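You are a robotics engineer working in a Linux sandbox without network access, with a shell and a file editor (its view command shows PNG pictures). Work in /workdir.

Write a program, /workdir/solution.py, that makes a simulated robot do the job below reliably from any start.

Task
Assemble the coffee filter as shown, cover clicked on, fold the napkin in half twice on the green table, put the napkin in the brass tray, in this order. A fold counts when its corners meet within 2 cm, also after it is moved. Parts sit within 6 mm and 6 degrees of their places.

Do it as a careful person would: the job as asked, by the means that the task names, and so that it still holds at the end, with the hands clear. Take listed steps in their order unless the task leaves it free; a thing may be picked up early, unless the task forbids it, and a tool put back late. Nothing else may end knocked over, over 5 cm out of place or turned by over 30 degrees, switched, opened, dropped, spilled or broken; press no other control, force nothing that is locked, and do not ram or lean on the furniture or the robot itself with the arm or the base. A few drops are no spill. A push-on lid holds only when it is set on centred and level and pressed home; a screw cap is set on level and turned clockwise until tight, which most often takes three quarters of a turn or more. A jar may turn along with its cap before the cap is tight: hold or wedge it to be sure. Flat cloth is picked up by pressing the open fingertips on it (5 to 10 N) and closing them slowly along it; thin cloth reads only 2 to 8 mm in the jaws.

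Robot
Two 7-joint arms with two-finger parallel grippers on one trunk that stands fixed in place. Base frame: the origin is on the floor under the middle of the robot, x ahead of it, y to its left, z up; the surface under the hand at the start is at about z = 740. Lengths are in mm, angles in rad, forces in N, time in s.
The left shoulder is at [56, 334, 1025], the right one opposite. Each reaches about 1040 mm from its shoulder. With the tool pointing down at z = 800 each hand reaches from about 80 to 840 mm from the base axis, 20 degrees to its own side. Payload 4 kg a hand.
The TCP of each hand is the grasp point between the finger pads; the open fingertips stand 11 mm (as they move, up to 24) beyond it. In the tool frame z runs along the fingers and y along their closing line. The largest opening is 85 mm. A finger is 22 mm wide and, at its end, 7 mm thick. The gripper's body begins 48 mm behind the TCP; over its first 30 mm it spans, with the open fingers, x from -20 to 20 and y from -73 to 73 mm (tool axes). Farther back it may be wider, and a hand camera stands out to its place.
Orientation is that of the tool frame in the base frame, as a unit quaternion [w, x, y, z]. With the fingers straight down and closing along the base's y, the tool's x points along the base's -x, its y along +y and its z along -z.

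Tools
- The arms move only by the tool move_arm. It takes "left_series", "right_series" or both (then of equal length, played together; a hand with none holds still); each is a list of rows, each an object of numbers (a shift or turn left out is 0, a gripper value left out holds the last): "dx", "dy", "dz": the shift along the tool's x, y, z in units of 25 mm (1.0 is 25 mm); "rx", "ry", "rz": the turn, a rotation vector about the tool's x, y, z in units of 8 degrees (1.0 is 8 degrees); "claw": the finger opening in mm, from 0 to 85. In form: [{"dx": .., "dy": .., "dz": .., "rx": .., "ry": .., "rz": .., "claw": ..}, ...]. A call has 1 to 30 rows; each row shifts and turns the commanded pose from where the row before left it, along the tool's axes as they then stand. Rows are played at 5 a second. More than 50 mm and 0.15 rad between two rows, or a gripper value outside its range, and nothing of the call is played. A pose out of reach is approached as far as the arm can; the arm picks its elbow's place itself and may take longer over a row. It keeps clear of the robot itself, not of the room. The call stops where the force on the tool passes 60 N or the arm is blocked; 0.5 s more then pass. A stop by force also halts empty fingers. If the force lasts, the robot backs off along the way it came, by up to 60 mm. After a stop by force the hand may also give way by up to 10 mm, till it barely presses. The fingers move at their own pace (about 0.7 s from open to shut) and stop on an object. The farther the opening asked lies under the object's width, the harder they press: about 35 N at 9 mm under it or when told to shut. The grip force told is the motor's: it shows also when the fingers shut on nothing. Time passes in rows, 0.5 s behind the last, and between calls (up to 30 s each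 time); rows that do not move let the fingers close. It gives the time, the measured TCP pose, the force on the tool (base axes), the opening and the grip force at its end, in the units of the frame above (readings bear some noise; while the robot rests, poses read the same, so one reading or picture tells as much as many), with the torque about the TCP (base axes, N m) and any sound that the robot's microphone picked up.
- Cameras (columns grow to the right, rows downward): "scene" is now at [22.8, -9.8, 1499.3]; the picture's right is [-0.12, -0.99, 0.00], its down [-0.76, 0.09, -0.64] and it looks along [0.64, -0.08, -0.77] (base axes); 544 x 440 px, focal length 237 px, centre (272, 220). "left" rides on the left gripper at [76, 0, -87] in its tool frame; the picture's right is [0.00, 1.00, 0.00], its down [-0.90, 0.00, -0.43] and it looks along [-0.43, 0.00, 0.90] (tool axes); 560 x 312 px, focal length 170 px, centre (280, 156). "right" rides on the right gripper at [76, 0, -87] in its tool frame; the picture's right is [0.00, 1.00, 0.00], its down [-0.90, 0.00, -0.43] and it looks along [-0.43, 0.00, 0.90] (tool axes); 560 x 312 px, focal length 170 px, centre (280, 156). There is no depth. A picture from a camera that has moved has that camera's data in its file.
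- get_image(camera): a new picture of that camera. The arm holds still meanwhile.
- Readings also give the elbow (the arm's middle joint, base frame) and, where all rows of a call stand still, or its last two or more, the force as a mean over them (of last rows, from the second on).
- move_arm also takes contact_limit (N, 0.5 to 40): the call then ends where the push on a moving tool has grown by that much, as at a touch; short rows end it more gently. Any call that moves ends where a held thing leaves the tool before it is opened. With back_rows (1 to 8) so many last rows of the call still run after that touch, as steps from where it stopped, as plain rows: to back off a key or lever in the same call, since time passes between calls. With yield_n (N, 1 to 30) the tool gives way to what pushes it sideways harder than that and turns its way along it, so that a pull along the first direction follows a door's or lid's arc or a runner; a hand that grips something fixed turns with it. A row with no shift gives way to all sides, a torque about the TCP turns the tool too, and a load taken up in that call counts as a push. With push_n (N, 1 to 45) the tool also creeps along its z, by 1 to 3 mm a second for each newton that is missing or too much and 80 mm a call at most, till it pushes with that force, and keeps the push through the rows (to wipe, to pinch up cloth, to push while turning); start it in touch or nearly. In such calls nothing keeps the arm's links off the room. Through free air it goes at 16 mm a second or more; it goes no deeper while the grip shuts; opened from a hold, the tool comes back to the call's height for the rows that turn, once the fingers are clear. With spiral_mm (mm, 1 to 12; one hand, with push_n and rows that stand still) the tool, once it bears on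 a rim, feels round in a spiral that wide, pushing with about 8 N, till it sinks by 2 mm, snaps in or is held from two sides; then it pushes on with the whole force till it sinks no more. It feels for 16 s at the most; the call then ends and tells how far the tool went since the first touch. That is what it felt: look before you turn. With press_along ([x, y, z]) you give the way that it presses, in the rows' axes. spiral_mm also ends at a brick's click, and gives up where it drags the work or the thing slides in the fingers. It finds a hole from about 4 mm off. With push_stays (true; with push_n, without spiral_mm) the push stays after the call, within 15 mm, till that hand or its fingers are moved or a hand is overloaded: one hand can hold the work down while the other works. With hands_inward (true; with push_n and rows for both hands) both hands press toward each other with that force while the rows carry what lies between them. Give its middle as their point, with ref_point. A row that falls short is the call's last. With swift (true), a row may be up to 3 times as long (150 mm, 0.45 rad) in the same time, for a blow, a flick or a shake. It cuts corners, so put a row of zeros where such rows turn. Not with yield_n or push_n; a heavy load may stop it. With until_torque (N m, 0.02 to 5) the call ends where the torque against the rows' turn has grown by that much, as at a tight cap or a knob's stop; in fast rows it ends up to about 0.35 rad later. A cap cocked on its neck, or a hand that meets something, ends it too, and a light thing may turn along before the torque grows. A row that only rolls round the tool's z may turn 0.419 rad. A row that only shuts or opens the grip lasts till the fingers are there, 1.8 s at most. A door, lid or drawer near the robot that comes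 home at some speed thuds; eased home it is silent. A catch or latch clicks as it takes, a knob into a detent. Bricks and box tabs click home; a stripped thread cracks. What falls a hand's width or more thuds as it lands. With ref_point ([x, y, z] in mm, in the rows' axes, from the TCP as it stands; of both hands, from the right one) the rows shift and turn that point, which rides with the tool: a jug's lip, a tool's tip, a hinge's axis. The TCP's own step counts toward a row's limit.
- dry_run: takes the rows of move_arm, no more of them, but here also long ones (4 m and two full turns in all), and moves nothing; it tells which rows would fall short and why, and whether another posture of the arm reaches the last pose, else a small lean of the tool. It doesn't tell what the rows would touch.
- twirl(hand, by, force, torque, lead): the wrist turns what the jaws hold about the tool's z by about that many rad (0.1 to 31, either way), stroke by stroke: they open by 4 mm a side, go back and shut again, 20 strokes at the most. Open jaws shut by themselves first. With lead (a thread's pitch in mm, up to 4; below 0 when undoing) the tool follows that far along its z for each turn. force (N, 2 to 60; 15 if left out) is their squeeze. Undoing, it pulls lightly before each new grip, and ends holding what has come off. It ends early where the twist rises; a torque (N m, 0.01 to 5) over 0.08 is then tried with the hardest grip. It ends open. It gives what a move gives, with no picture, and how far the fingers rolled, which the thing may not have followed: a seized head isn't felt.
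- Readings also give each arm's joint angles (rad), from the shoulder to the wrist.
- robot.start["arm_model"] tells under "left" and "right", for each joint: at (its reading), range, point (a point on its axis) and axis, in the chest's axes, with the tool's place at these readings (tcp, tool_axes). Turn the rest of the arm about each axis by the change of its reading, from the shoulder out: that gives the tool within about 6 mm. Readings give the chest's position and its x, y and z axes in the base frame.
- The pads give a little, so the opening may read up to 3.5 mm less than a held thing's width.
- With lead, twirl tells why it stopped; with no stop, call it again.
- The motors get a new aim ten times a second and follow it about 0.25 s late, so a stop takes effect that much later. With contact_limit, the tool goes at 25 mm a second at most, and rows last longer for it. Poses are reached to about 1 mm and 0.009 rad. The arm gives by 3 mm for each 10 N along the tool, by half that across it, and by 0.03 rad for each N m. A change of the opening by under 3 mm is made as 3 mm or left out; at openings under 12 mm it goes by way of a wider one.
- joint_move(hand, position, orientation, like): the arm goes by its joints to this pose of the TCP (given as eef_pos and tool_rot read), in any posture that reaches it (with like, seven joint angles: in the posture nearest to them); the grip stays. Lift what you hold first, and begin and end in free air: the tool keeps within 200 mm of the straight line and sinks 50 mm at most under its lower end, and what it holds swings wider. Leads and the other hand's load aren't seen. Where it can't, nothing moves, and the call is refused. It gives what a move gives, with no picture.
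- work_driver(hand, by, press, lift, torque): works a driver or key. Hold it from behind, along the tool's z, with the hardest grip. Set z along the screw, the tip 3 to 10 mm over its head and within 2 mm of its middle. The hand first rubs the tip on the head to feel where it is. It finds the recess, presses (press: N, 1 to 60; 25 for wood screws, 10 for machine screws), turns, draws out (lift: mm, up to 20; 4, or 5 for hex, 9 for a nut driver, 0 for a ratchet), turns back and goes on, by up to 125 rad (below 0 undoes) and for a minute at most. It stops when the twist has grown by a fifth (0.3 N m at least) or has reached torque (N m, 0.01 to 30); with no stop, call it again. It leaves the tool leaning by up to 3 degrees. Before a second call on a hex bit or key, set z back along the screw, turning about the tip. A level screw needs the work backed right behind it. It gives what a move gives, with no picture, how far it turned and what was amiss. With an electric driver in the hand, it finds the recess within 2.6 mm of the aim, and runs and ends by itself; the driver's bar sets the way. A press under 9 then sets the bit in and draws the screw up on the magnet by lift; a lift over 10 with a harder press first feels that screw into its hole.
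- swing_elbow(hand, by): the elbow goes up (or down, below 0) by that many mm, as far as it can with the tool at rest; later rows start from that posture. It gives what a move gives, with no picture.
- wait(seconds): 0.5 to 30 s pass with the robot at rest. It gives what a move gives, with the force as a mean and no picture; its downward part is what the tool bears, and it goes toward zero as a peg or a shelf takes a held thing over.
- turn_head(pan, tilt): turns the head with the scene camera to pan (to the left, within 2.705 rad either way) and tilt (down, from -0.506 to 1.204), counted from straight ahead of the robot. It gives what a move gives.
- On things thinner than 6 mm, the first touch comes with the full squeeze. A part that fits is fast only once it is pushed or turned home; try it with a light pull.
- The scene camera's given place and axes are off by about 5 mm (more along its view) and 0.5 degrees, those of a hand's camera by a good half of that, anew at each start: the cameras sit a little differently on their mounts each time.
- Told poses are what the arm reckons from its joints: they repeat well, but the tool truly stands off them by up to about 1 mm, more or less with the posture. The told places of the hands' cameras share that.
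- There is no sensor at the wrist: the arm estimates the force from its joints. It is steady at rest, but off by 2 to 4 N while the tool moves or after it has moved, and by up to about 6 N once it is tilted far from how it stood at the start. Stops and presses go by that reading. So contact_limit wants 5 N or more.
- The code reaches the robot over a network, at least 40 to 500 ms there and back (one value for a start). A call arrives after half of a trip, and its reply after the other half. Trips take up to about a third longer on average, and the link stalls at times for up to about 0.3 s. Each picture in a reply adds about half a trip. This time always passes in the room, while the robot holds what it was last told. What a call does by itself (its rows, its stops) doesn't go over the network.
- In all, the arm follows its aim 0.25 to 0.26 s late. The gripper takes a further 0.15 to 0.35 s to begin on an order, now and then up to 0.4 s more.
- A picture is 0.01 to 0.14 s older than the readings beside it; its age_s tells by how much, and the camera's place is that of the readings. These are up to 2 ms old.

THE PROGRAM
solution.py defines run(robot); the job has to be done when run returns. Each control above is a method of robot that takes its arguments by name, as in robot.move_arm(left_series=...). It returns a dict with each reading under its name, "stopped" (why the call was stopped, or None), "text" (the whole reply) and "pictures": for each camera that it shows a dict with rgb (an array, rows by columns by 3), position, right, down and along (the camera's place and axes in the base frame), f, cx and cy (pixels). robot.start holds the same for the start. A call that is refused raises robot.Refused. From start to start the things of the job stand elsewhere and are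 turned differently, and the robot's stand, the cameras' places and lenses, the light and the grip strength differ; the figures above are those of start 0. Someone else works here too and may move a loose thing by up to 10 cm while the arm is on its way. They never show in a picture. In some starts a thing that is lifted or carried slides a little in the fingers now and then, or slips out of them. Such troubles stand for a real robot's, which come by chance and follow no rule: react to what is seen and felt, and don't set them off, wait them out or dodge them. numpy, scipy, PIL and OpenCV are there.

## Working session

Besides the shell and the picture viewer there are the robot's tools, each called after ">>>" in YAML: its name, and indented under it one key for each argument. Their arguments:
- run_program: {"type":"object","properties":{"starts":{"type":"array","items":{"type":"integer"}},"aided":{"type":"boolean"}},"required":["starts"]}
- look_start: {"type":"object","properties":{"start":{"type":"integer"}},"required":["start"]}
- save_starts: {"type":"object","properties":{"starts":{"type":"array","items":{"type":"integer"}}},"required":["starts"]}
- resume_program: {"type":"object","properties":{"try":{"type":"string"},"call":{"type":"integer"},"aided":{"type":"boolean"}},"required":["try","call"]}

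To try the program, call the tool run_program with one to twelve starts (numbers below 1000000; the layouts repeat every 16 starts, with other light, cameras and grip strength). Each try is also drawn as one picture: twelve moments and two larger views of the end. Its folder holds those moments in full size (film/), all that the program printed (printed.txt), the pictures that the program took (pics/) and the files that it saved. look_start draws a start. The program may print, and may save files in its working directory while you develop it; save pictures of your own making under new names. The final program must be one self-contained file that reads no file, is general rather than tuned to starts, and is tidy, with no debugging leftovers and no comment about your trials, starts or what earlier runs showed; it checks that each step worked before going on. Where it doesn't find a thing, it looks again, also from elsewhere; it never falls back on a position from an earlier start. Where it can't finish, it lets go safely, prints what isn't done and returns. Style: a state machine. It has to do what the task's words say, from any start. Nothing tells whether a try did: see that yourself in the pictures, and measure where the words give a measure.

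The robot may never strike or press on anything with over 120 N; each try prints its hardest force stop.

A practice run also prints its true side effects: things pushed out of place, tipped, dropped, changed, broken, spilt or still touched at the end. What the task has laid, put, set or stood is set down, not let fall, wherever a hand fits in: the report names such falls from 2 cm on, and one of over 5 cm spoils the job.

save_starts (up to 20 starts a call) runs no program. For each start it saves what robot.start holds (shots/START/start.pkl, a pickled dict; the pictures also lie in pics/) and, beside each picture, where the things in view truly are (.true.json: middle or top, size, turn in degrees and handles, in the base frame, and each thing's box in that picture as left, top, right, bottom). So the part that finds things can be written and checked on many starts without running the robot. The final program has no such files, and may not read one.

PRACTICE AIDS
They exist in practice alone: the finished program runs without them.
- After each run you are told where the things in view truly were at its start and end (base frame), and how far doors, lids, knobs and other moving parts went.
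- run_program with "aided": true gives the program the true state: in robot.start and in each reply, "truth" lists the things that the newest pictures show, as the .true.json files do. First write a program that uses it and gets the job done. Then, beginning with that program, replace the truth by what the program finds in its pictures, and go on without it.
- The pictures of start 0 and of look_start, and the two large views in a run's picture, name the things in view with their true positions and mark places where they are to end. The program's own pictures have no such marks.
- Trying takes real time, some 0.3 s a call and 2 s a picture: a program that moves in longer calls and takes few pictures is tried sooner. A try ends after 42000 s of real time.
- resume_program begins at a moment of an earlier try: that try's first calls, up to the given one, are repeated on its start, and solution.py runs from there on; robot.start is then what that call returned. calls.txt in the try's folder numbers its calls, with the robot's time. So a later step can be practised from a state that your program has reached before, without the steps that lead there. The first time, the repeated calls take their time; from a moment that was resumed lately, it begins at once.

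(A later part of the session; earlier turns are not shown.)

```bash
cd /workdir; cat src/35_cloth.py src/40_room.py dev/hook.py dev/dev.sh dev/res.sh dev/nap.sh dev/x1.py; ls runs | tail -12
```

```text
def cloth_outline(view, centre, half):
    """Points along the napkin's outline near centre, where it meets the green table."""
    chart = Chart(centre, half, 1, 2)
    cloth = cloth_mask(view, chart).astype(np.uint8)
    seen = view.sample(view.clear, chart.points) > 0.9
    green = (np.abs(view.sample(view.tints[..., 0], chart.points, 1)) < 0.13) & seen
    reach = disc(2 + norm(view.place - centre) / view.focal)
    green = cv2.morphologyEx(green.astype(np.uint8), cv2.MORPH_OPEN, disc(2))
    return chart.points[(cloth > cv2.erode(cloth, disc(1))) & (cv2.dilate(green, reach) > 0) & seen]


def fit_corner(outline, guess, sides=(90, 90), span=25):
    """The napkin's corner near guess, whose x and y axes run along the two sides that meet there."""
    local = (outline - guess.p) @ guess.R
    lines = []
    for k, length in enumerate(sides):
        along, across = local[:, k], local[:, 1 - k]
        near = (along > 10) & (along < length) & (np.abs(across) < span)
        offsets, slopes = np.meshgrid(np.arange(-span, span, 0.5), np.linspace(-0.2, 0.2, 21))
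        misses = across[near] - offsets[..., None] - slopes[..., None] * along[near]
        votes = (np.exp(-(misses / 2) ** 2).sum(-1) * (1 - 4 * slopes ** 2)).ravel()
        if votes.max() < 12:
            return None
        lines.append((offsets.flat[votes.argmax()], slopes.flat[votes.argmax()]))
    (y0, dy), (x0, dx) = lines
    x = (x0 + dx * y0) / (1 - dx * dy)
    return Pose(at(guess.p + guess.R @ [x, y0 + dy * x, 0], 0), guess.R @ turn(Z, np.degrees(dy - dx) / 2))


def pinch_point(outline, middle, outward):
    """The point on the open napkin's midline, a little inside the side that lies outward of middle."""
    along, out = ((outline - middle) @ np.column_stack([np.cross(Z, outward), outward])).T
    side = out[(np.abs(along) < 12) & (np.abs(out - HALF) < 30)]
    if len(side) < 8:
        return None
    inside = np.median(side) - INSET
    ends = [along[(np.abs(out - inside) < 14) & (np.abs(along - end) < 30)] for end in (-HALF, HALF)]
    halves = [np.median(end) - np.sign(end[0]) * HALF for end in ends if len(end) >= 8]
    return at(middle + inside * outward + np.mean(halves) * np.cross(Z, outward), 0) if halves else None


def find_cloth(view, edge):
    """Middle, heading and sides of the rectangle that the napkin covers."""
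    chart = Chart([edge + 230, 0], 620, 2, 2)
    cloth = cloth_mask(view, chart)
    return rectangle(cloth, chart) if cloth.sum() * chart.cell ** 2 > 100 ** 2 else None


# ---------------------------------------------------------------- reach and room

def reach_margin(hand, poses, turning=True):
    """By how much the poses keep off the arm's limits: stretched, folded up, the wrist's ends of bend and of turn."""
    margin = np.inf
    for pose in poses:
        wrist = pose.p - 310 * pose.R[:, 2] - SHOULDER[hand]
        stretch = norm(wrist)
        forearm = np.arccos(np.clip((stretch ** 2 + 314 ** 2 - 421 ** 2) / (2 * 314 * stretch), -1, 1))
        bend = np.degrees(np.arccos(wrist @ pose.R[:, 2] / stretch) - forearm)
        swing = (heading(pose.R[:, 0]) + 180 - heading(wrist)) % 360
        margin = min(margin, stretch - 250, 725 - stretch, 3 * (114 - bend), 2 * (148 - abs(swing - 180)) if turning else np.inf)
    return margin


def within_reach(hand, pose):
    """The pose, drawn toward the shoulder as far as it takes to be easily reached."""
    wrist = pose.p - 310 * pose.R[:, 2] - SHOULDER[hand]
    excess = norm(wrist[:2]) - np.sqrt(max(695 ** 2 - wrist[2] ** 2, 0))
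    return pose._replace(p=pose.p - max(excess, 0) * unit(flat(wrist)))


def hand_balls(claw):
    """Balls (x, y, z, radius in the tool's frame) that cover the gripper, its camera and the wrist."""
    half = [(0, claw / 2 + 4, tip_length(claw) - 9, 10), (0, claw / 2 + 9, -14, 13), (0, 0.3 * claw + 34, -40, 19),
            (0, 0.1 * claw + 42, -64, 23), (82, 28, -98, 23)]
    middle = [(0, 0, -80, 36), (0, 0, -125, 44), (0, 0, -185, 48), (0, 0, -250, 50), (82, 0, -98, 23), (50, 0, -125, 28)]
    return np.array(half + [(x, -y, z, r) for x, y, z, r in half] + middle)


class Room:
    """What stands on the table, as upright cylinders, and the leaflet at its back as a leaning wall."""

    def __init__(self, edge):
        self.edge = edge
        self.things = {}

    def put(self, name, centres, radius, height):
        self.things[name] = [(centre[0], centre[1], radius, height) for centre in np.atleast_2d(centres)]

    def put_tray(self, centre, angle):
        along = np.linspace(-116, 116, 13)
        rim = [centre + turn(Z, angle + 90 * k) @ [116, s, 0] for k in range(4) for s in along]
        self.put('tray', rim, 8, 22)

    def gap(self, points, radii, ignore=()):
        """The least distance of these balls from the things on the table."""
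        x, y, radius, height = np.array([c for name, each in self.things.items() if name not in ignore for c in each]
                                        + [(0, 0, 45, 900)]).T
        beside = np.hypot(points[:, :1] - x, points[:, 1:2] - y) - radius
        above = points[:, 2:] - TABLE - height
        apart = np.where((beside > 0) & (above > 0), np.hypot(beside, above), np.maximum(beside, above))
        return (apart.min(1) - radii).min()

    def clearance(self, poses, claw, ignore=(), load=()):
        balls = np.array([*hand_balls(claw), *load])
        points = np.concatenate([pose.p + balls[:, :3] @ pose.R.T for pose in poses])
        radii = np.tile(balls[:, 3], len(poses))
        rise = points[:, 2] - TABLE
        back = max([self.edge + 415] + [x + radius + 8 for each in self.things.values() for x, y, radius, _ in each
                                        if abs(y - poses[-1].p[1]) < 60])
        wall = np.maximum(0.93 * (back + 0.35 * rise - points[:, 0]), rise - 270) - radii
        return min(self.gap(points, radii, ignore), wall.min())


# ---- dev only
import pickle as _pickle
_log = open('log.txt', 'w')
TRUTH = {}
import builtins
def log(*a): builtins.print(*a, file=_log, flush=True)
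class Spy:
    def __init__(s, robot):
        s.r = robot; s.start = robot.start; s.Refused = robot.Refused; s.n = 0; s.last = robot.start; s.note(robot.start)
    def note(s, rep):
        for t in rep.get('truth') or []: TRUTH[t['name']] = t
        if 'left_eef_pos' in rep: s.last = rep
    def __getattr__(s, name):
        f = getattr(s.r, name)
        def call(**kw):
            import sys
            fr = sys._getframe(1); who = []
            while fr and len(who) < 6: who.append(f'{fr.f_code.co_name}:{fr.f_lineno}'); fr = fr.f_back
            who = [w for w in who if w.split(':')[0] not in ('play', 'move', 'shift', 'claw', 'look', 'travel')][:2]
            rep = f(**kw); s.n += 1; s.note(rep)
            if name == 'get_image':
                _pickle.dump(dict(pic=rep['pictures'][kw['camera']], cam=kw['camera'], who=who, truth=dict(TRUTH), last={k: v for k, v in s.last.items() if k not in ('pictures', 'left', 'right', 'scene')}), open(f'p{s.n:03d}.pkl', 'wb'))
                cv2.imwrite(f'p{s.n:03d}.png', rep['pictures'][kw['camera']]['rgb'][..., ::-1]); log(f'#{s.n} PIC', kw['camera'], *who)
            else:
                hands = [h for h in HANDS if h + '_series' in kw]
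                log(f'#{s.n}', name, rep.get('time'), *who, {k: v for k, v in kw.items() if 'series' not in k} or '', *[f"{h[0]} {rep[h + '_eef_pos']} F{rep[h + '_force']} w{rep[h + '_grip_width']} g{rep[h + '_grip_force']}" for h in hands if h + '_eef_pos' in rep])
                for l in rep['text'].split('\n'):
                    if l and not l.startswith(('time', 'left_', 'right_', 'chest', 'head', 'left joints', 'right joints')): log('    |', l[:220])
            return rep
        return call
NAME = dict(saucer='drip saucer', pot='filter pot', chamber='coffee chamber', plunger='plunger', cover='filter cover')
def cmp(tag, part, p):
    t = TRUTH.get(NAME[part.name])
    log('CMP', tag, part.name, None if p is None else np.round(p[:2] - t['centre'][:2], 1) if t else np.round(p, 1), t and t['foot_top_z'], t and t['tilt'])
def held(part, pose):
    t = TRUTH.get(NAME[part.name])
    if t: log('HELD', part.name, np.round(pose.R.T @ (np.array(t['centre']) - pose.p), 1), t['tilt'])

def fmt(o): return ' | '.join(' '.join(str(int(round(x))) for x in q) for q in o)
def nap(job, corner=None, guess=None, points=None, angle=None, tray=False):
    import sys
    if 'napkin' not in TRUTH: return
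    fr = sys._getframe(1); who = []
    while fr and len(who) < 3: who.append(f'{fr.f_code.co_name}:{fr.f_lineno}'); fr = fr.f_back
    O = np.array(TRUTH['napkin']['own_corners']); sp = int(max(norm(p - q) for p in O for q in O)); who = [w for w in who if not w.startswith(('check_hold', 'carry_end', 'corner_near'))][0]
    if points:
        c = O.mean(0); a = heading(O[2] + O[3] - O[0] - O[1]); log('NAP', who, 'pinch uv', fmt([((points[h] - c) @ turn(Z, a))[:2] for h in HANDS]), 'angle err %.1f' % (angle - a))
    elif tray:
        t = TRUTH['brass tray']; log('NAP END', fmt((O - at(t['centre'], 0)) @ turn(Z, (t['yaw'] + 45) % 90 - 45)), 'spread', sp, 'top', TRUTH['napkin']['top_z'] - 740)
    elif corner is not None:
        log('NAP', who, 'in seen frame', fmt((O - corner.p) @ corner.R), 'seen', fmt([corner.p[:2] - [job.room.edge, 0]]), 'ang %.0f' % heading(corner.R[:, 0]), 'vs guess', guess and fmt([((corner.p - guess.p) @ guess.R)[:2]]), 'spread', sp)
    else:
        log('NAP', who, 'w', [job.arms.opening(h) for h in HANDS], fmt(O - at([job.room.edge, 0], 0)), 'spread', sp)

RESUME = None
def dump(job, name):
    d = {k: v for k, v in job.__dict__.items() if k not in ('robot', 'arms', 'room') and not callable(v)}
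    with np.printoptions(precision=6, suppress=True, threshold=9999):
        open(f'state_{job.robot.n:03d}_{name}.txt', 'w').write(repr(dict(name=name, d=d, aim=job.arms.aim, room=job.room and job.room.__dict__)))
def run(robot):
    import traceback, functools
    job = Job(Spy(robot))
    def wrap(cls, f):
        @functools.wraps(f)
        def g(self): dump(self, f.__name__); return f(self)
        setattr(cls, f.__name__, g)
    if not hasattr(Job, 'wrapped'):
        Job.wrapped = True
        for n in 'find_napkin pinch_napkin lay_strip turn_strip grip_strip double_strip draw_pack grip_pack carry_pack'.split():
            if hasattr(NapkinStates, n): wrap(NapkinStates, getattr(NapkinStates, n))
    if RESUME:
        r = eval(RESUME, dict(globals(), array=np.array, float32=np.float32)); job.__dict__.update(r['d']); job.arms.aim = r['aim']
        job.room = Room(0); job.room.__dict__.update(r['room']); job.survey = getattr(job, r['name']); job.robot.get_image(camera='scene')
        exec(globals().get('AFTER', ''), globals(), dict(job=job))
    try: job.run()
    except Exception: log(traceback.format_exc()); print('CRASH', traceback.format_exc().strip().split('\n')[-1])
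_print = builtins.print
def print(*a): _print(*a); log('PRINT', *a)
#!/bin/bash
cd /workdir; cat src/*.py dev/hook.py > solution.py; [ -n "$1" ] && cat dev/$1.py >> solution.py; python -m py_compile solution.py
#!/bin/bash
# dev/res.sh RUN STATE [python code run with job] : builds solution.py to resume at that state; prints the call number
cd /workdir; dev/dev.sh; f=$(ls runs/$1/state_*_$2.txt | head -1); python - "$f" "$3" <<'P'
import sys
open('solution.py', 'a').write('\nRESUME = %r\nAFTER = %r\n' % (open(sys.argv[1]).read(), sys.argv[2])); print(sys.argv[1])
P
#!/bin/bash
for r in "$@"; do echo == $r; grep -E "NAP|PRINT|plan (strip|pack|tray)" /workdir/runs/$r/log.txt | grep -v "PRINT [sf][te][at]" | sed -e 's/^NAP //; s/_napkin//; s/in seen frame/SF/; s/:[0-9]*//' | cut -c1-150 | tail -n +${FROM:-1}; done

def offs(job, tag):
    job.robot.wait(seconds=0.8); O = np.array(TRUTH['napkin']['own_corners'])
    log('NAP', tag, 'A', fmt([O[0] - O[3]]), ' B', fmt([O[1] - O[2]]), ' B2-A3', fmt([O[2] - O[3]]), [job.arms.opening(h) for h in HANDS])
def double_strip(self):
    arms = self.arms
    doubled, self.last = plan_pack(self.room, self.hands, self.turned); fr = spreading_frames(self.turned, doubled)
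    for k in range(4):
        arms.move(**{h: [carried(p, self.turned, fr[k])] for h, p in self.hands.items()}, step=25); offs(self, 'lift%d' % k)
    base = dict(arms.aim); self.look('scene'); self.look('right'); self.look('left')
    def var(tag, h, by=(0, 0, 0), axis=Z, deg=0):
        R = turn(axis, deg) @ base[h].R; g = dict(base); g[h] = tip_pose(tip_of(base[h]) + by, R)
        try: arms.move(**{k: [v] for k, v in g.items()}, step=10); offs(self, tag)
        except Trouble as e: log('NAP', tag, e)
    var('left down 20', 'left', (0, 0, -20)); var('left down 40', 'left', (0, 0, -40)); var('base', 'left')
    var('left closer 15', 'left', (0, -15, 0)); var('left apart 10', 'left', (0, 10, 0)); var('base', 'left')
    var('left lean +25', 'left', axis=X, deg=-25); var('base', 'left')
    var('left pitch 35', 'left', axis=Y, deg=35); var('base', 'left')
    var('right pitch 35', 'right', axis=Y, deg=35); var('base', 'left')
    var('right lean 65', 'right', axis=X, deg=20); var('right yaw 25', 'right', axis=Z, deg=25); var('base', 'left')
NapkinStates.double_strip = double_strip
061_start15
061_start4
061_start8
061_start9
062_start12
062_start3
062_start9
063_start1
063_start12
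063_start4
064_start1
065_start1
```

```bash
cd /workdir; cat src/20_view.py; cat dev/e26.py; cat dev/sheet.py dev/ld.py
```

```text
# ---------------------------------------------------------------- pictures

class Chart:
    """A square map of a level plane; rows run along x, columns along y."""

    def __init__(self, centre, half, cell=1.0, height=0.0):
        self.cell = cell
        self.corner = at(centre, height) - [half, half, 0]
        index = np.arange(int(2 * half / cell) + 1)
        self.points = self.place(np.stack(np.meshgrid(index, index, indexing='ij'), -1))

    def place(self, index):
        index = np.asarray(index, float)
        return self.corner + self.cell * (index[..., :1] * X + index[..., 1:] * Y)


def gripper_pieces(claw):
    """Corner points, in the tool's frame, of convex pieces that cover the gripper."""
    tip, half = tip_length(claw), claw / 2
    knuckle = [(20, half + 25, tip - 45), (20, half - 1, tip - 45)]
    finger = [(12, half - 1, tip + 1), (12, half + 11, tip + 1), *knuckle]
    link = [*knuckle, (20, 0.2 * claw + 58, -80), (20, 5, -80)]
    body = [(38, 0, -72), (30, 30, -72), (20, 0, -52), (20, 25, -52)]
    return [np.array([(x * front, y * side, z) for x, y, z in piece for front in (1, -1)])
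            for piece in (finger, link, body) for side in (1, -1)]


class View:
    """A picture with its camera's place, corrected by the error of the camera's mount."""

    def __init__(self, camera, picture, mount, hand=None):
        self.camera, self.picture, self.hand = camera, picture, hand
        self.rgb = picture['rgb'].astype(np.float32)
        self.focal, self.centre = picture['f'], np.array([picture['cx'], picture['cy']], float)
        self.remount(mount)

    def remount(self, mount):
        axes = np.array([self.picture[name] for name in ('right', 'down', 'along')], float).T
        self.place = np.array(self.picture['position'], float) + axes @ mount[:3]
        self.axes = Rotation.from_matrix(axes).as_matrix() @ turn(mount[3:], 1)

    def project(self, points):
        local = (points - self.place) @ self.axes
        return self.centre + self.focal * local[..., :2] / np.maximum(local[..., 2:], 1e-3)

    def ground(self, pixels, height=0.0):
        """Where the rays through these pixels meet the level plane at this height."""
        slope = (pixels - self.centre) / self.focal
        rays = slope @ self.axes[:, :2].T + self.axes[:, 2]
        return self.place + rays * (TABLE + height - self.place[2]) / np.minimum(rays[..., 2:], -1e-3)

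    def sample(self, image, points, outside=0.0):
        pixels = np.clip(self.project(points) - 0.5, -9, 9000).astype(np.float32)
        sheet = pixels.reshape(-1, pixels.shape[-2], 2)
        values = cv2.remap(np.asarray(image, np.float32), sheet, None, cv2.INTER_LINEAR, borderValue=outside)
        return values.reshape(pixels.shape[:-1] + image.shape[2:])

    @cached_property
    def clear(self):
        """The pixels that the camera's own gripper does not hide."""
        clear = np.ones(self.rgb.shape[:2], np.uint8)
        for piece in gripper_pieces(self.hand.claw) if self.hand else ():
            pixels = self.project(self.hand.p + piece @ self.hand.R.T)
            cv2.fillConvexPoly(clear, cv2.convexHull(pixels.astype(np.int32)), 0)
        return clear > 0

    @cached_property
    def levels(self):
        return np.log(cv2.GaussianBlur(self.rgb, (0, 0), 0.6) + 4)

    @cached_property
    def tints(self):
        """Redness, blueness and brightness of each pixel, as logarithms relative to the table's colour."""
        level = self.levels
        tints = np.dstack([level[..., 0] - level[..., 1], level[..., 2] - level[..., 1], level[..., 1]])
        ground = self.ground(np.dstack(np.indices(tints.shape[:2])[::-1]) + 0.5)
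        near = (np.abs(ground[..., 0] - 570) < 330) & (np.abs(ground[..., 1]) < 620) & self.clear
        chosen = near & (tints[..., 2] > np.log(30))
        green = chosen & (tints[..., 0] < np.percentile(tints[chosen][:, 0], 8) + 0.07)
        return tints - np.median(tints[green], axis=0)


def largest(mask):
    """The largest connected part of a mask, without holes."""
    labels, count = ndimage.label(mask)
    if not count:
        return mask
    return ndimage.binary_fill_holes(labels == 1 + np.argmax(np.bincount(labels.ravel())[1:]))


def disc(radius):
    size = 2 * int(round(radius)) + 1
    return cv2.getStructuringElement(cv2.MORPH_ELLIPSE, (size, size))


def ramp(value, low, high):
    return np.clip((value - low) / (high - low), 0, 1)


def cloth_mask(view, chart):
    """Where the chart shows the napkin: its red squares and the pale stripes between and beside them."""
    red, blue, _ = np.moveaxis(view.sample(view.tints, chart.points), -1, 0)
    squares = ((red > 0.7) & (blue > -0.3)).astype(np.uint8)
    body = largest(cv2.morphologyEx(squares, cv2.MORPH_CLOSE, disc(14 / chart.cell)) > 0)
    around = cv2.dilate(body.astype(np.uint8), disc(12 / chart.cell)) > 0
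    return largest(body | (around & (red > 0.28) & (blue > -0.3)))


def calibrate(views, centre):
    """The errors of the cameras' mounts that make all views of the flat napkin agree."""
    chart = Chart(centre, 190, height=1)
    maps = [view.sample(np.log(view.rgb[..., 1] + 8), chart.points) for view in views]
    masks = [cloth_mask(view, chart) & (view.sample(view.clear, chart.points) > 0.9) for view in views]
    pairs = []
    for i, j in zip(*np.triu_indices(len(views), 1)):
        both = ndimage.binary_erosion(masks[i] & masks[j], iterations=20)
        for row, column in 44 + 21 * np.argwhere(both[44:-44:21, 44:-44:21]):
            patch = maps[i][row - 22:row + 23, column - 22:column + 23]
            score = cv2.matchTemplate(maps[j][row - 38:row + 39, column - 38:column + 39], patch, cv2.TM_CCOEFF_NORMED)
            peak = np.array(np.unravel_index(np.argmax(score), score.shape))
            if score.max() > 0.6 and 0 < peak.min() and peak.max() < 32:
                around = score[peak[0] - 1:peak[0] + 2, peak[1] - 1:peak[1] + 2]
                fine = [(a - c) / (2 * (a + c - 2 * b)) for a, b, c in (around[:, 1], around[1])]
                spots = chart.place([(row, column), (row, column) + peak - 16 + fine])
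                pairs.append([i, j, *views[i].project(spots[0]), *views[j].project(spots[1])])
    pairs = np.array(pairs).reshape(-1, 6)
    cameras = sorted({view.camera for view in views})
    usual = np.array([[3, 3, 4, 0.3, 0.3, 0.3]]) * [[1.8 if camera == 'scene' else 1] for camera in cameras]

    def misfit(errors):
        mounts = dict(zip(cameras, errors.reshape(-1, 6) * usual))
        gaps = np.zeros((len(pairs), 3))
        for k, view in enumerate(views):
            view.remount(mounts[view.camera])
            gaps[pairs[:, 0] == k] += view.ground(pairs[pairs[:, 0] == k, 2:4], 1)
            gaps[pairs[:, 1] == k] -= view.ground(pairs[pairs[:, 1] == k, 4:6], 1)
        return np.concatenate([gaps[:, :2].ravel(), errors])

    fit = least_squares(misfit, np.zeros(usual.size), loss='soft_l1')
    if len(pairs) < 100 or np.median(np.abs(misfit(fit.x))) > 0.6:
        raise Trouble('the pictures of the napkin do not agree')
    return dict(zip(cameras, fit.x.reshape(-1, 6) * usual))
V = dict(start=0, stop=9, ang=50, ang2=15, yR=100, yR2=60, over=26, o0=-6, th=48, gam=0, gam2=0, rise=3, deep=12, w=56, lowz=-20, sh=240, over2=36, press=2.5, over3=22, z6=8, flop=-3,
         lean=(15, 45), zlay=(20, 25))
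V.update(VARIANT)
def frame(ang): n = np.array([np.sin(rad(ang)), np.cos(rad(ang)), 0]); return n, np.cross(n, Z)
def offs(b, tag, ang):
    n, d = frame(ang); O = own(b); say(tag, 'T-B(d,n)', fmt(np.array([O[0] - O[3], O[1] - O[2]]) @ np.array([d, n]).T)); rel(b, tag)
OFF = dict(left=143, right=-156.5)
def way1(b, h, pts): return [tp([edge(b) + s, V['yR'] - 100 + OFF[h], 740 + z], rv(-rad(V['lean'][h == 'right']) * t * -Y) @ down(sg[h] * rad(90))) for s, z, t in pts]
def lift1(b):
    C = b.corners(); u = unit(at(C['fr'] + C['fl'] - C['nr'] - C['nl'], 0)); v = np.cross(Z, u); a = np.arctan2(u[1], u[0]); W0 = 44; c = sum(C.values()) / 4
    g = dict(left=c + 143 * v - u, right=c - 156.5 * v + 3.5 * u)
    b.play({h: b.turn_path(h, at(g[h], 850), a + sg[h] * rad(90), W0) for h in H}, 'to')
    pinch(b, g, W0)
    b.play({h: b.path(h, [(at(g[h], 805),), (at(g[h], 942),)] + way1(b, h, [(-25, 185, 0), (-25, 115, 0)]), 25) for h in H}, 'lift')
def sync(paths):
    n = max(map(len, paths.values())); out = {}
    for h, v in paths.items(): out[h] = [v[min(len(v) - 1, int(np.ceil((i + 1) * len(v) / n)) - 1)] for i in range(n)]
    return out
def both(b, ways, step=20., turn=.13):
    out = {h: [] for h in ways}; cur = {h: b.cmd[h] for h in ways}
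    for k in range(len(next(iter(ways.values())))):
        r = {h: Rot.from_matrix(cur[h][1].T @ ways[h][k][1]).as_rotvec() for h in ways}
        n = max(1, *[int(np.ceil(max(np.linalg.norm(ways[h][k][0] - cur[h][0]) / step, np.linalg.norm(r[h]) / turn))) for h in ways])
        for h in ways:
            out[h] += [(cur[h][0] + (ways[h][k][0] - cur[h][0]) * i / n, cur[h][1] @ rv(r[h] * i / n), None) for i in range(1, n + 1)]; cur[h] = ways[h][k][:2]
    return out
def lay1(b):
    e = 146 - V['o0']; xe = edge(b); yc = V['yR'] - 100
    b.play(both(b, {h: way1(b, h, [(30, 80, .5), (e - 40, 38, 1), (e - 6, V['zlay'][h == 'right'], 1)]) for h in H}), 'lay')
    b.play({'right': [(*b.cmd['right'], 20)] * 3}, 'open')
    g = np.array([xe + 48, yc - 140, 743.]); R = down(-rad(90))
    b.play({'right': b.path('right', [(b.cmd['right'][0] - b.cmd['right'][1][:, 2] * 40,), (at(g, 810), R, 50)], 25)}, 'up'); b.pic('right', 'f0'); offs(b, 'lay', 90)
    b.play({'right': b.path('right', [(g + Z * (tip(50) + k),) for k in (10, 3, 0, -V['press'])])}, 'press')
    P = dict(b.cmd); K0 = at((own(b)[0] + own(b)[3]) / 2, 740); K1 = np.array([xe - V['over'], V['yR'], 740])
    def pose(h, t): Q = rv(t * rad(90 - V['ang']) * Z); return (K0 + (K1 - K0) * t + Q @ (P[h][0] - K0), Q @ P[h][1], None)
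    b.play({h: [pose(h, t) for t in (1 - np.cos(np.linspace(0, np.pi, 21)[1:])) / 2] for h in H}, 'turn')
    b.play({'right': b.path('right', [(b.cmd['right'][0] + Z * 20,), (b.cmd['right'][0] + Z * 130,)], 25)}, 'up')
    b.pic('scene', 'f1'); offs(b, 'turn', V['ang'])
def fpose(low, R, w): return (low - R[:, 1] * np.sign(-R[2, 1]) * w / 2 - R[:, 2] * tip(w), R, w)
def face(b, ks, ang, gam, tag, first=True):
    xe = edge(b); n, d = frame(ang); O = own(b)[ks]; w = V['w']; e = frame(gam)[0]
    def Rt(th): return rv(-rad(gam) * Z) @ rv(rad(th) * X) @ down(np.pi)
    R = Rt(V['th']); low = np.array([xe - 15, 0, 740 + V['lowz']]); low[1] = ((O @ e).max() + V['deep'] - low @ e) / e[1]
    if first: b.play({'right': b.turn_path('right', b.cmd['right'][0] + Z * 30, np.pi - rad(gam), w)}, 'turn')
    b.play({'right': b.path('right', [fpose(at(low - e * 48, 800 if first else 785), Rt(30 if first else 40), w)] + [fpose(at(low - e * 48, 760), Rt(33), w), fpose(low - e * 44, Rt(38), w)])}, 'lean')
    b.play({'right': b.path('right', [fpose(low, R, w)], 20)}, 'in'); b.pic('right', tag + '0')
    low1 = at(low, 740 + V['rise']); A = np.array([R[:, 0], -R[:, 2], R[:, 1]])
    b.play({'right': b.path('right', [fpose(low1, R, w)], 6)}, 'rise'); b.pic('right', tag + '1'); rel(b, 'rise', low1, A)
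    b.play({'right': [fpose(low1, R, x) for x in (48, 39, 30, 21, 13)] + [(fpose(low1, R, 2)[0], R, 0)] * 4}, 'shut'); b.pic('right', tag + '2'); rel(b, 'grip', low1, A)
    b.grip = O.mean(0) - low1
def tipof(b, h): return b.cmd[h][0] + b.cmd[h][1][:, 2] * 24.5
def run(robot):
    b = Bot(robot); say(VARIANT); A, B = V['ang'], V['ang2']
    if V['start'] > 0: b.pic('scene', 's')
    if V['start'] <= 0: robot.turn_head(pan=0, tilt=1.1); b.n += 1; lift1(b); say('lift', b.n)
    if V['start'] <= 1 <= V['stop']: lay1(b)
    if V['start'] <= 2 <= V['stop']: face(b, [0, 3], A, V['gam'], 'g')
    xe = edge(b); n, d = frame(B)
    if V['start'] <= 3 <= V['stop']:
        P = dict(b.cmd); K = at(tipof(b, 'right') + b.grip, 740); K2 = np.array([xe - V['over2'], V['yR2'], 740.])
        def way(h, pts):
            out = []
            for s, z, t in pts:
                Q = rv(t * rad(A - B) * Z); out.append((K + (K2 - K) * t + Q @ (P[h][0] - K) + frame(A + (B - A) * t)[1] * s + Z * (z - (V['rise'] if h == 'right' else V['zlay'][0] - 4)), Q @ P[h][1]))
            return out
        def step(name, pts, cam='scene'):
            b.play(both(b, {h: way(h, pts) for h in H}, 25), name); b.pic(cam, name); rel(b, name)
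        step('w2', [(10, 60, 0), (60, 200, 0), (50, 345, 0), (-75, 345, 1), (-75, 265, 1)])
        step('w3', [(20, 225, 1), (V['sh'] - 20, 125, 1), (V['sh'], 115, 1)])
        O = own(b); K2 = at((O[1] + O[2]) / 2, 740); s = V['sh'] - (K2 - [xe - V['over2'], V['yR2'], 740]) @ d
        step('w4', [(s - 30, 135, 1), (100, 115, 1), (30, 50, 1)], 'right')
        step('w5', [(0, 16, 1)], 'right')
        O = own(b); K2 += at(O[1] + O[2] - O[0] - O[3], 0) / 2 - n * V['flop'] + d * 4; step('w6', [(0, V['z6'], 1)], 'right')
    if V['start'] <= 4 <= V['stop']:
        R = b.cmd['right'][1]; low = tipof(b, 'right'); e = unit(at(R[:, 2], 0))
        b.play({'right': [fpose(low, R, 16)] * 4 + b.path('right', [fpose(low - e * 12, R, 16), fpose(low - e * 40, R, 16), fpose(low - e * 45 + Z * 20, R, 16)], 10)}, 'off'); b.pic('right', 'r'); rel(b, 'off')
        b.play({'left': [(*b.cmd['left'], 20)]}, 'open'); b.play({'left': b.path('left', [(b.cmd['left'][0] + Z * 40,), (b.cmd['left'][0] + Z * 150 + Y * 60,)], 25)}, 'up')
        b.pic('right', 'r0'); b.pic('scene', 'r1'); rel(b, 'fold2')
    if V['start'] <= 5 <= V['stop']:
        O = own(b); K = at(n * (O @ n).mean() + d * (O @ d).mean(), 740); dg = (n + d) / 2 ** .5; g = K + dg * 70; R = b.cmd['right'][1]; go = -dg * (K[0] - xe + V['over3']) / dg[0]
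        b.play({'right': b.path('right', [fpose(tipof(b, 'right') + Z * 25, R, 30), fpose(g + Z * 45, R, 30)], 25)}, 'over')
        b.play({'right': b.path('right', [fpose(g + Z * 15, R, 30), fpose(g + Z * 0, R, 30)], 5)}, 'press', contact_limit=6); g = tipof(b, 'right'); g = b.cmd['right'][0]; say('F', b.last['right_force'], b.pose('right')[0] - g)
        b.play({'right': b.path('right', [(g + go,)], 8)}, 'drag'); b.play({'right': b.path('right', [(g + go + Z * 30,)], 15)}, 'up'); b.pic('right', 'd0'); rel(b, 'drag')
        face(b, [0, 1, 2, 3], B, V['gam2'], 'h', False)
    if V['start'] <= 6 <= V['stop']:
        t = b.truth['brass tray']; c = at(t['centre'], 744); ty = (t['yaw'] + 45) % 90 - 45; n2, d2 = frame(-ty); dg = (n2 + d2) / 2 ** .5
        R = b.cmd['right'][1]; R2 = rv(rad(B + ty) * Z) @ R; p = tipof(b, 'right')
        b.play({'right': b.path('right', [tp(p + (n + d) * 10 + Z * 50, R), tp(p + (n + d) * 80 + Z * 170, R), tp(p + (n + d) * 100 + Z * 260, R)], 25)}, 'lift'); b.pic('scene', 'c0'); rel(b, 'lift')
        def way(pts): return [tp(c + dg * s + Z * z, R2) for s, z in pts]
        b.play({'right': b.path('right', way([(150, 265), (150, 235)]), 30)}, 'over'); b.pic('scene', 'c1')
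        b.play({'right': b.path('right', way([(100, 190), (-60, 50), (-95, 32)]), 20)}, 'lay'); b.pic('scene', 'c2'); rel(b, 'lay', c)
        low = tipof(b, 'right'); e = unit(at(R2[:, 2], 0))
        b.play({'right': [fpose(low, R2, 16)] * 2 + b.path('right', [fpose(low - e * 40, R2, 16), fpose(low - e * 60 + Z * 100, R2, 16)], 15)}, 'off'); b.pic('right', 'c3'); b.pic('scene', 'c4'); rel(b, 'end', c)
import sys, cv2, numpy as np
# usage: sheet.py out cols scale crop(x0,y0,x1,y1|-) files...
out, cols, sc, crop = sys.argv[1], int(sys.argv[2]), float(sys.argv[3]), sys.argv[4]
ims = []
for f in sys.argv[5:]:
    im = cv2.imread(f)
    if im is None: continue
    hand = im.shape[0] == 312
    if hand: im = im[::-1, ::-1]
    if crop != '-':
        x0, y0, x1, y1 = map(int, crop.split(',')); im = im[y0:y1, x0:x1]
    im = cv2.resize(im, None, fx=sc, fy=sc, interpolation=cv2.INTER_CUBIC)
    cv2.putText(im, '/'.join(f.split('/')[-2:])[:-4], (3, 14), 0, 0.45, (0, 255, 255), 1)
    ims.append(im)
H = max(i.shape[0] for i in ims); W = max(i.shape[1] for i in ims)
S = np.zeros((H * ((len(ims) + cols - 1) // cols), W * cols, 3), np.uint8)
for k, i in enumerate(ims): S[H * (k // cols):H * (k // cols) + i.shape[0], W * (k % cols):W * (k % cols) + i.shape[1]] = i
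cv2.imwrite(out, S)
import glob, pickle, sys, time, numpy as np, cv2
np.set_printoptions(precision=1, suppress=True, linewidth=200)
exec(''.join(open(f).read() for f in sorted(glob.glob('/workdir/src/*.py'))))
def hand_of(d):
    c = d['cam']
    if c == 'scene': return None
    w, x, y, z = d['last'][c + '_tool_rot']; return Pose(np.array(d['last'][c + '_eef_pos'], float), Rotation.from_quat([x, y, z, w]).as_matrix(), d['last'][c + '_grip_width'])
def mounts(run):
    import re
    l = [l for l in open(glob.glob(f'/workdir/runs/{run}/log.txt')[0]) if l.startswith('calib')]
    return {k: np.array(v) for k, v in eval(l[0][l[0].index('{'):]).items()} if l else {}
def load(f):
    d = pickle.load(open(f, 'rb')); v = View(d['cam'], d['pic'], d.get('mount', np.zeros(6)), hand_of(d)); v.truth = d['truth']; v.who = d.get('who'); v.last = d['last']; v.name = f.split('runs/')[-1][:-4]; return v
def views(run):
    vs = [load(f) for f in sorted(glob.glob(f'/workdir/runs/{run}/p[0-9]*.pkl'))]; m = mounts(run)
    for v in vs:
        if v.camera in m: v.remount(m[v.camera])
    return vs
NAME = dict(saucer='drip saucer', pot='filter pot', chamber='coffee chamber', plunger='plunger', cover='filter cover')
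def runs(pat): return [r.split('/')[-1] for r in sorted(glob.glob('/workdir/runs/' + pat))]
def sheet(ims, cols, out='/tmp/s.png', names=None):
    ims = [np.ascontiguousarray(np.clip(i if i.ndim == 3 else np.dstack([i] * 3), 0, 255).astype('u1')[..., ::-1]) for i in ims]
    h, w = max(i.shape[0] for i in ims), max(i.shape[1] for i in ims); ims = [np.pad(i, ((0, h - i.shape[0]), (0, w - i.shape[1]), (0, 0))) for i in ims]
    for i, n in zip(ims, names or []): cv2.putText(i, str(n), (2, 12), 0, .42, (0, 255, 255))
    while len(ims) % cols: ims.append(ims[0] * 0)
    cv2.imwrite(out, np.vstack([np.hstack(ims[i:i + cols]) for i in range(0, len(ims), cols)]))
```

```bash
cd /workdir; dev/nap.sh 065_start1; FROM=5 dev/nap.sh 064_start1 062_start9 062_start3 062_start12; cat runs/054_start9/log.txt | grep -v '^ ' | cut -c1-170 | head -70; ls -la --time-style=full-iso runs | tail -8
```

```text
== 065_start1
plan pack 8.633687172405146
lift0 A -6 -5 6  B -6 1 1  B2-A3 276 -162 -69 [2.0, 2.0]
lift1 A -6 -5 5  B -6 1 1  B2-A3 161 -91 -210 [2.0, 2.0]
lift2 A -6 -5 6  B -6 -17 12  B2-A3 46 25 -312 [2.0, 2.0]
lift3 A -3 -7 6  B 1 -17 12  B2-A3 35 44 -312 [2.0, 2.0]
left down 20 A -3 -7 6  B -1 -14 15  B2-A3 17 11 -316 [2.0, 2.0]
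left down 40 A -4 -8 6  B 11 -16 19  B2-A3 -6 -14 -317 [2.0, 2.0]
base A -3 -7 6  B 1 -14 13  B2-A3 21 53 -312 [2.0, 2.0]
left closer 15 A -3 -7 6  B 2 -15 14  B2-A3 16 49 -313 [2.0, 2.0]
left apart 10 A -4 -8 5  B -3 -14 13  B2-A3 27 51 -312 [2.0, 2.0]
base A -3 -7 6  B -1 -14 13  B2-A3 22 51 -312 [2.0, 2.0]
left lean +25 A -3 -7 6  B -3 -14 13  B2-A3 18 44 -313 [2.0, 2.0]
base A -3 -7 6  B -3 -13 12  B2-A3 27 47 -312 [2.0, 2.0]
left pitch 35 A -3 -7 6  B -2 -11 16  B2-A3 13 17 -317 [2.0, 2.0]
base A -3 -7 6  B -3 -13 13  B2-A3 27 50 -312 [2.0, 2.0]
right pitch 35 A 1 -8 6  B 4 -11 6  B2-A3 38 76 -318 [2.0, 2.0]
base A -3 -8 6  B 0 -16 11  B2-A3 33 46 -312 [2.0, 2.0]
right lean 65 A -3 -10 3  B -5 -23 13  B2-A3 38 59 -312 [2.0, 2.0]
right yaw 25 A 0 -9 6  B -4 -19 13  B2-A3 29 43 -313 [2.0, 2.0]
base A -4 -7 6  B 0 -17 12  B2-A3 32 45 -313 [2.0, 2.0]
== 064_start1
double_strip SF 202 -17 132 | 19 4 1 | 3 15 1 | 204 -8 126 seen 14 120 ang -23 vs guess -17 5 spread 240
double_strip w [2.0, 2.0] 112 98 131 | 60 105 1 | 45 119 1 | 117 105 126 spread 147
double_strip SF 72 7 131 | 22 -6 1 | 2 2 1 | 75 14 126 seen 42 118 ang -22 vs guess 16 10 spread 147
double_strip w [2.0, 2.0] 77 113 66 | 60 105 1 | 45 119 1 | 82 119 60 spread 72
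double_strip SF 36 10 66 | 22 -1 1 | 3 8 1 | 39 18 60 seen 39 113 ang -17 vs guess -5 -6 spread 72
double_strip w [2.0, 2.0] 43 115 25 | 59 104 1 | 45 117 1 | 48 122 19 spread 30
draw_pack SF 0 -3 1 | 21 -3 1 | 2 5 1 | 5 4 1 seen 39 114 ang -20 vs guess -1 2 spread 21
grip_pack SF 0 0 -5 | 20 -1 1 | 3 8 -4 | 5 6 -3 seen -28 56 ang -20 vs guess None spread 20
grip_faces w [85.2, 2.5] -25 56 26 | -6 42 1 | -19 63 19 | -18 61 21 spread 34
carry_pack w [85.2, 2.5] 103 115 283 | 43 58 1 | 108 121 276 | 110 119 279 spread 293
plan tray (np.float64(232.04365882476455), np.float64(-7.5)) 4.5
carry_pack w [85.2, 2.5] 390 -366 287 | 356 -467 6 | 395 -359 279 | 397 -361 282 spread 300
carry_pack w [85.2, 2.5] 196 -515 53 | 302 -482 5 | 201 -509 46 | 203 -511 48 spread 120
END -86 -79 5 | 21 -41 4 | -78 -73 5 | -77 -77 5 spread 113 top 52.0
== 062_start9
lay_strip w [2.0, 2.0] -37 215 -35 | -33 -128 -40 | -30 -139 -38 | -12 203 -34 spread 354
lay_strip w [2.0, 2.0] -1 214 2 | -4 -130 2 | -1 -139 1 | 3 205 1 spread 353
turn_strip SF -1 -1 -13 | 340 20 2 | 349 23 1 | 7 3 -10 seen -35 136 ang -54 vs guess -2 -1 spread 350
grip_faces w [2.0, 1.7] -10 132 28 | 173 -124 2 | 180 -129 1 | -12 135 23 spread 327
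plan pack 2.307785086403129
double_strip w [2.0, 1.7] 215 49 136 | 33 146 1 | 19 138 1 | 211 52 132 spread 254
double_strip SF 219 3 136 | 14 17 1 | 4 4 1 | 216 4 132 seen 14 136 ang -24 vs guess -18 6 spread 254
double_strip w [2.0, 1.7] 133 120 138 | 54 135 1 | 43 124 1 | 130 122 133 spread 163
double_strip SF 94 19 137 | 14 15 1 | 6 1 1 | 91 20 133 seen 37 124 ang -14 vs guess 16 -1 spread 163
double_strip w [2.0, 1.7] 90 126 71 | 54 135 1 | 42 124 1 | 86 129 67 spread 84
double_strip SF 51 14 71 | 14 16 1 | 4 3 1 | 46 16 67 seen 38 122 ang -11 vs guess -4 -2 spread 84
double_strip w [2.0, 1.7] 50 135 29 | 37 140 1 | 25 129 1 | 47 138 25 spread 38
draw_pack SF 16 2 4 | 11 17 1 | 2 4 1 | 9 11 2 seen 23 126 ang -13 vs guess -15 0 spread 16
grip_pack SF 14 5 2 | 9 20 0 | -1 6 -1 | 8 13 1 seen -26 71 ang -13 vs guess None spread 17
PRINT grip_pack the tray was not found
== 062_start3
lay_strip w [2.3, 2.1] -40 213 -37 | -29 -130 -38 | -28 -140 -36 | -23 202 -37 spread 353
lay_strip w [2.3, 2.1] 3 213 2 | 1 -131 2 | 3 -138 1 | 7 204 1 spread 351
turn_strip SF -1 -2 -11 | 341 17 2 | 348 20 1 | 6 3 -10 seen -35 136 ang -53 vs guess -3 0 spread 349
grip_faces w [2.1, 1.6] -15 134 25 | 172 -122 2 | 178 -126 1 | -16 139 19 spread 328
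plan pack 16.599987603735308
double_strip w [2.1, 1.6] 209 -103 134 | 34 -2 1 | 25 5 1 | 206 -99 128 spread 251
double_strip SF 214 -9 133 | 13 5 1 | 2 7 1 | 209 -7 127 seen 20 0 ang -26 vs guess -16 22 spread 250
double_strip w [2.1, 1.6] 133 -17 134 | 67 -17 1 | 56 -13 1 | 130 -13 128 spread 153
double_strip SF 82 20 134 | 18 1 1 | 6 2 1 | 78 23 128 seen 49 -13 ang -16 vs guess 22 1 spread 153
double_strip w [2.1, 1.6] 94 -12 69 | 67 -17 1 | 56 -13 1 | 91 -8 63 spread 77
double_strip SF 41 12 69 | 16 3 1 | 4 5 1 | 38 16 63 seen 51 -17 ang -10 vs guess -2 -3 spread 77
double_strip w [2.1, 1.6] 58 -6 26 | 56 -13 1 | 45 -8 1 | 55 -1 20 spread 28
draw_pack SF 13 1 6 | 12 6 1 | 1 8 1 | 4 11 2 seen 41 -16 ang -12 vs guess -10 -1 spread 15
grip_pack SF 7 5 2 | 8 9 -1 | -2 12 -3 | -1 15 -1 seen -26 -79 ang -12 vs guess None spread 13
PRINT grip_pack the tray was not found
== 062_start12
lay_strip w [2.0, 2.0] -30 203 -35 | -30 -140 -37 | -28 -148 -35 | -24 194 -33 spread 351
lay_strip w [2.0, 2.0] 0 202 1 | 0 -142 2 | 2 -148 1 | 5 193 1 spread 350
turn_strip SF -1 -4 -13 | 340 27 2 | 346 29 1 | 5 2 -10 seen -35 137 ang -59 vs guess -11 6 spread 348
grip_faces w [2.0, 0.0] -24 162 -23 | 140 -132 2 | 153 -137 1 | -25 149 -23 spread 348
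PRINT grip_strip the napkin is not in the right hand
#2 25.1 lay left at [463.5 143.1 783.8] err [1.7 0.1 0.1] 0.5deg F [0.0, -1.5, 0.0] w 2.0 g 28.6
#2 25.1 lay right at [ 473.5 -156.7  782. ] err [ 0.7 -0.2 -0.3] 0.6deg F [-0.9, 2.8, 0.3] w 2.0 g 28.9
#3 26.8 open right at [ 473.5 -156.7  782.3] err [ 0.7 -0.2 -0. ] 0.5deg F [-1.0, 2.2, 0.0] w 20.1 g 0.0
#4 29.4 up right at [ 358.3 -139.9  810.6] err [0.8 0.1 0.6] 0.2deg F [0.0, -0.6, -1.8] w 50.0 g 0.1
#6 31.2 press right at [ 358.5 -139.8  762.9] err [1.  0.2 1.1] 0.2deg F [-0.9, -0.3, 2.9] w 50.0 g 0.7
#7 35.9 turn left at [417.4 171.4 784.1] err [0.7 0.1 0.4] 0.3deg F [0.0, -0.8, -0.9] w 2.0 g 28.7
#7 35.9 turn right at [ 519.8 -112.8  762.9] err [ 1.1 -0.2  1.1] 0.3deg F [0.2, -1.4, 2.1] w 50.0 g 0.0
#8 38.0 up right at [ 519.4 -112.2  892.1] err [0.7 0.4 0.3] 0.2deg F [-0.2, -0.4, -1.4] w 50.0 g 0.1
#10 42.6 turn right at [ 519.5 -111.8  922.2] err [0.8 0.8 0.4] 0.2deg F [1.7, -0.4, -0.6] w 56.1 g 0.0
#11 46.0 lean right at [295.9  79.1 753.9] err [1.4 0.4 0.9] 0.1deg F [0.4, 0.5, -1.1] w 56.1 g 0.0
#12 47.0 in right at [295.9 117.7 754.6] err [1.4 0.9 0.4] 0.4deg F [1.7, 1.5, -0.3] w 56.1 g 0.1
#14 48.8 rise right at [295.2 117.7 777.4] err [0.7 0.9 0.2] 0.4deg F [1.7, 1.4, -1.2] w 56.1 g 0.2
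#16 51.6 shut right at [295.9  95.6 760.1] err [ 1.4  0.2 -0.1] 0.2deg F [1.2, 1.7, -0.1] w 1.7 g 29.0
#18 58.0 w2 left at [ 269.6  214.  1032.1] err [-1.   0.8 -0.6] 0.3deg F [0.1, 0.5, -1.1] w 2.0 g 28.7
#18 58.0 w2 right at [ 214.8   81.9 1021.7] err [ 0.8  1.  -0.5] 0.3deg F [-0.4, 2.2, 0.4] w 1.4 g 28.8
#20 62.1 w3 left at [575.2 133.1 883.2] err [0.4 1.4 0.5] 0.2deg F [0.8, -0.2, -0.7] w 2.0 g 28.5
#20 62.1 w3 right at [5.189e+02 7.000e-01 8.726e+02] err [0.6 1.3 0.4] 0.2deg F [-0.4, 2.8, -0.3] w 1.4 g 28.8
#22 65.1 w4 left at [437.2 213.2 818.7] err [-0.3  1.2  1. ] 0.3deg F [1.5, -1.5, 0.3] w 2.0 g 28.7
#22 65.1 w4 right at [382.5  79.8 807.3] err [1.5 0.1 0.1] 0.4deg F [0.9, 2.1, 0.0] w 1.4 g 28.8
#24 66.6 w5 left at [408.3 221.  784.4] err [-0.2  1.2  0.7] 0.3deg F [0.6, -1.0, 0.2] w 2.0 g 28.9
#24 66.6 w5 right at [352.7  87.9 773.3] err [0.7 0.4 0.1] 0.4deg F [1.1, 2.0, 0.5] w 1.4 g 28.7
#26 67.8 w6 left at [416.7 208.8 776.1] err [0.  1.7 0.4] 0.3deg F [2.8, -1.3, 0.0] w 2.0 g 28.8
#26 67.8 w6 right at [360.9  75.6 765.9] err [0.8 0.7 0.7] 0.4deg F [-0.3, 3.0, 0.3] w 1.4 g 28.5
#28 71.0 off right at [384.1  43.  792.3] err [1.2 0.7 1. ] 0.4deg F [-0.4, 2.0, -1.0] w 16.3 g 0.1
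#30 72.6 open left at [416.7 208.6 776.3] err [0.  1.5 0.6] 0.3deg F [2.5, -1.1, -0.2] w 20.1 g 0.0
#31 74.9 up left at [416.5 269.  926.6] err [-0.2  1.9  0.9] 0.5deg F [-0.2, -0.6, -1.1] w 20.1 g 0.0
drwxr-xr-x   4 agent agent 4096 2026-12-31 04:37:20.137683888 +0000 062_start12
drwxr-xr-x   4 agent agent 4096 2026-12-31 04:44:38.081664220 +0000 062_start3
drwxr-xr-x   4 agent agent 4096 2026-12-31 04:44:44.009663954 +0000 062_start9
drwxr-xr-x   4 agent agent 4096 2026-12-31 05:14:30.673583717 +0000 063_start1
drwxr-xr-x   4 agent agent 4096 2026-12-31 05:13:44.589585786 +0000 063_start12
drwxr-xr-x   4 agent agent 4096 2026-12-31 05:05:39.617607566 +0000 063_start4
drwxr-xr-x   4 agent agent 4096 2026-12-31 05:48:19.061492624 +0000 064_start1
drwxr-xr-x   4 agent agent 4096 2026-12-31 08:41:54.969024857 +0000 065_start1
```

```bash
cd /workdir; ls -la --time-style=full-iso runs/065_start1 runs/064_start1 | cut -c30- | head -50; ls runs/063_start*/state*; uptime
```

```text
 4096 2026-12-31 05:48:19.061492624 +0000 .
 4096 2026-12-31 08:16:54.297092251 +0000 ..
 3231 1970-01-01 00:00:00.000000000 +0000 calls.txt
 4096 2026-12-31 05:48:19.049492625 +0000 film
88689 1970-01-01 00:00:00.000000000 +0000 film.png
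 5806 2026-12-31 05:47:52.209493830 +0000 log.txt
23849 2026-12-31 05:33:47.467102369 +0000 p001.pkl
32737 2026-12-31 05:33:47.505531765 +0000 p001.png
23449 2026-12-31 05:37:19.017522266 +0000 p005.pkl
27936 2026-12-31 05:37:19.029522265 +0000 p005.png
23457 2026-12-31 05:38:04.878226237 +0000 p007.pkl
26956 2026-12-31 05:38:04.889520206 +0000 p007.png
23461 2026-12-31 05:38:44.473518428 +0000 p009.pkl
28373 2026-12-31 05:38:44.485518428 +0000 p009.png
29326 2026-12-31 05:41:13.364443894 +0000 p018.pkl
28145 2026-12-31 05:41:13.373511741 +0000 p018.png
23236 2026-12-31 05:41:15.676110468 +0000 p019.pkl
26528 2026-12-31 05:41:15.685511637 +0000 p019.png
29312 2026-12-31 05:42:41.007031406 +0000 p026.pkl
29376 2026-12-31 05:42:41.013507805 +0000 p026.png
29502 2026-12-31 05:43:58.362845798 +0000 p031.pkl
34515 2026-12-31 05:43:58.373504331 +0000 p031.png
30082 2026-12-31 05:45:47.019476452 +0000 p034.pkl
51907 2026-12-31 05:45:47.029499452 +0000 p034.png
24002 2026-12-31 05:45:53.758457862 +0000 p035.pkl
29710 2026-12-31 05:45:53.777499149 +0000 p035.png
23949 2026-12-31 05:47:52.187699255 +0000 p040.pkl
22253 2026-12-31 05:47:52.205493830 +0000 p040.png
 4096 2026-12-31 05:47:52.168690984 +0000 pics
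    0 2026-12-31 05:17:56.445574476 +0000 printed.txt
78660 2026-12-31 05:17:55.920096028 +0000 solution.py
 7464 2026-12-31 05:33:47.517531764 +0000 state_001_double_strip.txt
 7431 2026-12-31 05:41:02.429512233 +0000 state_015_draw_pack.txt
 7431 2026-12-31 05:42:31.337508240 +0000 state_023_grip_pack.txt
 7432 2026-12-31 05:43:58.377504331 +0000 state_031_carry_pack.txt



 4096 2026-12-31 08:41:54.969024857 +0000 .
 4096 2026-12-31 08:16:54.297092251 +0000 ..
 3190 1970-01-01 00:00:00.000000000 +0000 calls.txt
 4096 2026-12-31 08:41:54.961024858 +0000 film
75407 1970-01-01 00:00:00.000000000 +0000 film.png
 5326 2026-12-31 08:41:18.801026482 +0000 log.txt
23849 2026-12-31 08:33:02.637048764 +0000 p001.pkl
32737 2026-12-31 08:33:02.665048762 +0000 p001.png
23277 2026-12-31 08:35:18.869042646 +0000 p010.pkl
28605 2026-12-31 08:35:18.881042645 +0000 p010.png
runs/063_start1/state_089_find_napkin.txt
runs/063_start1/state_095_pinch_napkin.txt
runs/063_start1/state_101_lay_strip.txt
runs/063_start1/state_106_turn_strip.txt
runs/063_start1/state_115_grip_strip.txt
runs/063_start1/state_120_double_strip.txt
runs/063_start1/state_133_draw_pack.txt
runs/063_start1/state_141_grip_pack.txt
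runs/063_start1/state_149_carry_pack.txt
runs/063_start12/state_113_find_napkin.txt
runs/063_start12/state_119_pinch_napkin.txt
runs/063_start12/state_125_lay_strip.txt
runs/063_start12/state_130_turn_strip.txt
runs/063_start12/state_139_grip_strip.txt
runs/063_start12/state_144_double_strip.txt
runs/063_start12/state_157_draw_pack.txt
runs/063_start12/state_165_grip_pack.txt
runs/063_start12/state_173_carry_pack.txt
runs/063_start4/state_160_find_napkin.txt
runs/063_start4/state_166_pinch_napkin.txt
runs/063_start4/state_172_lay_strip.txt
 11:25:08 up 1 day,  1:51,  0 users,  load average: 0.03, 0.02, 0.00
```

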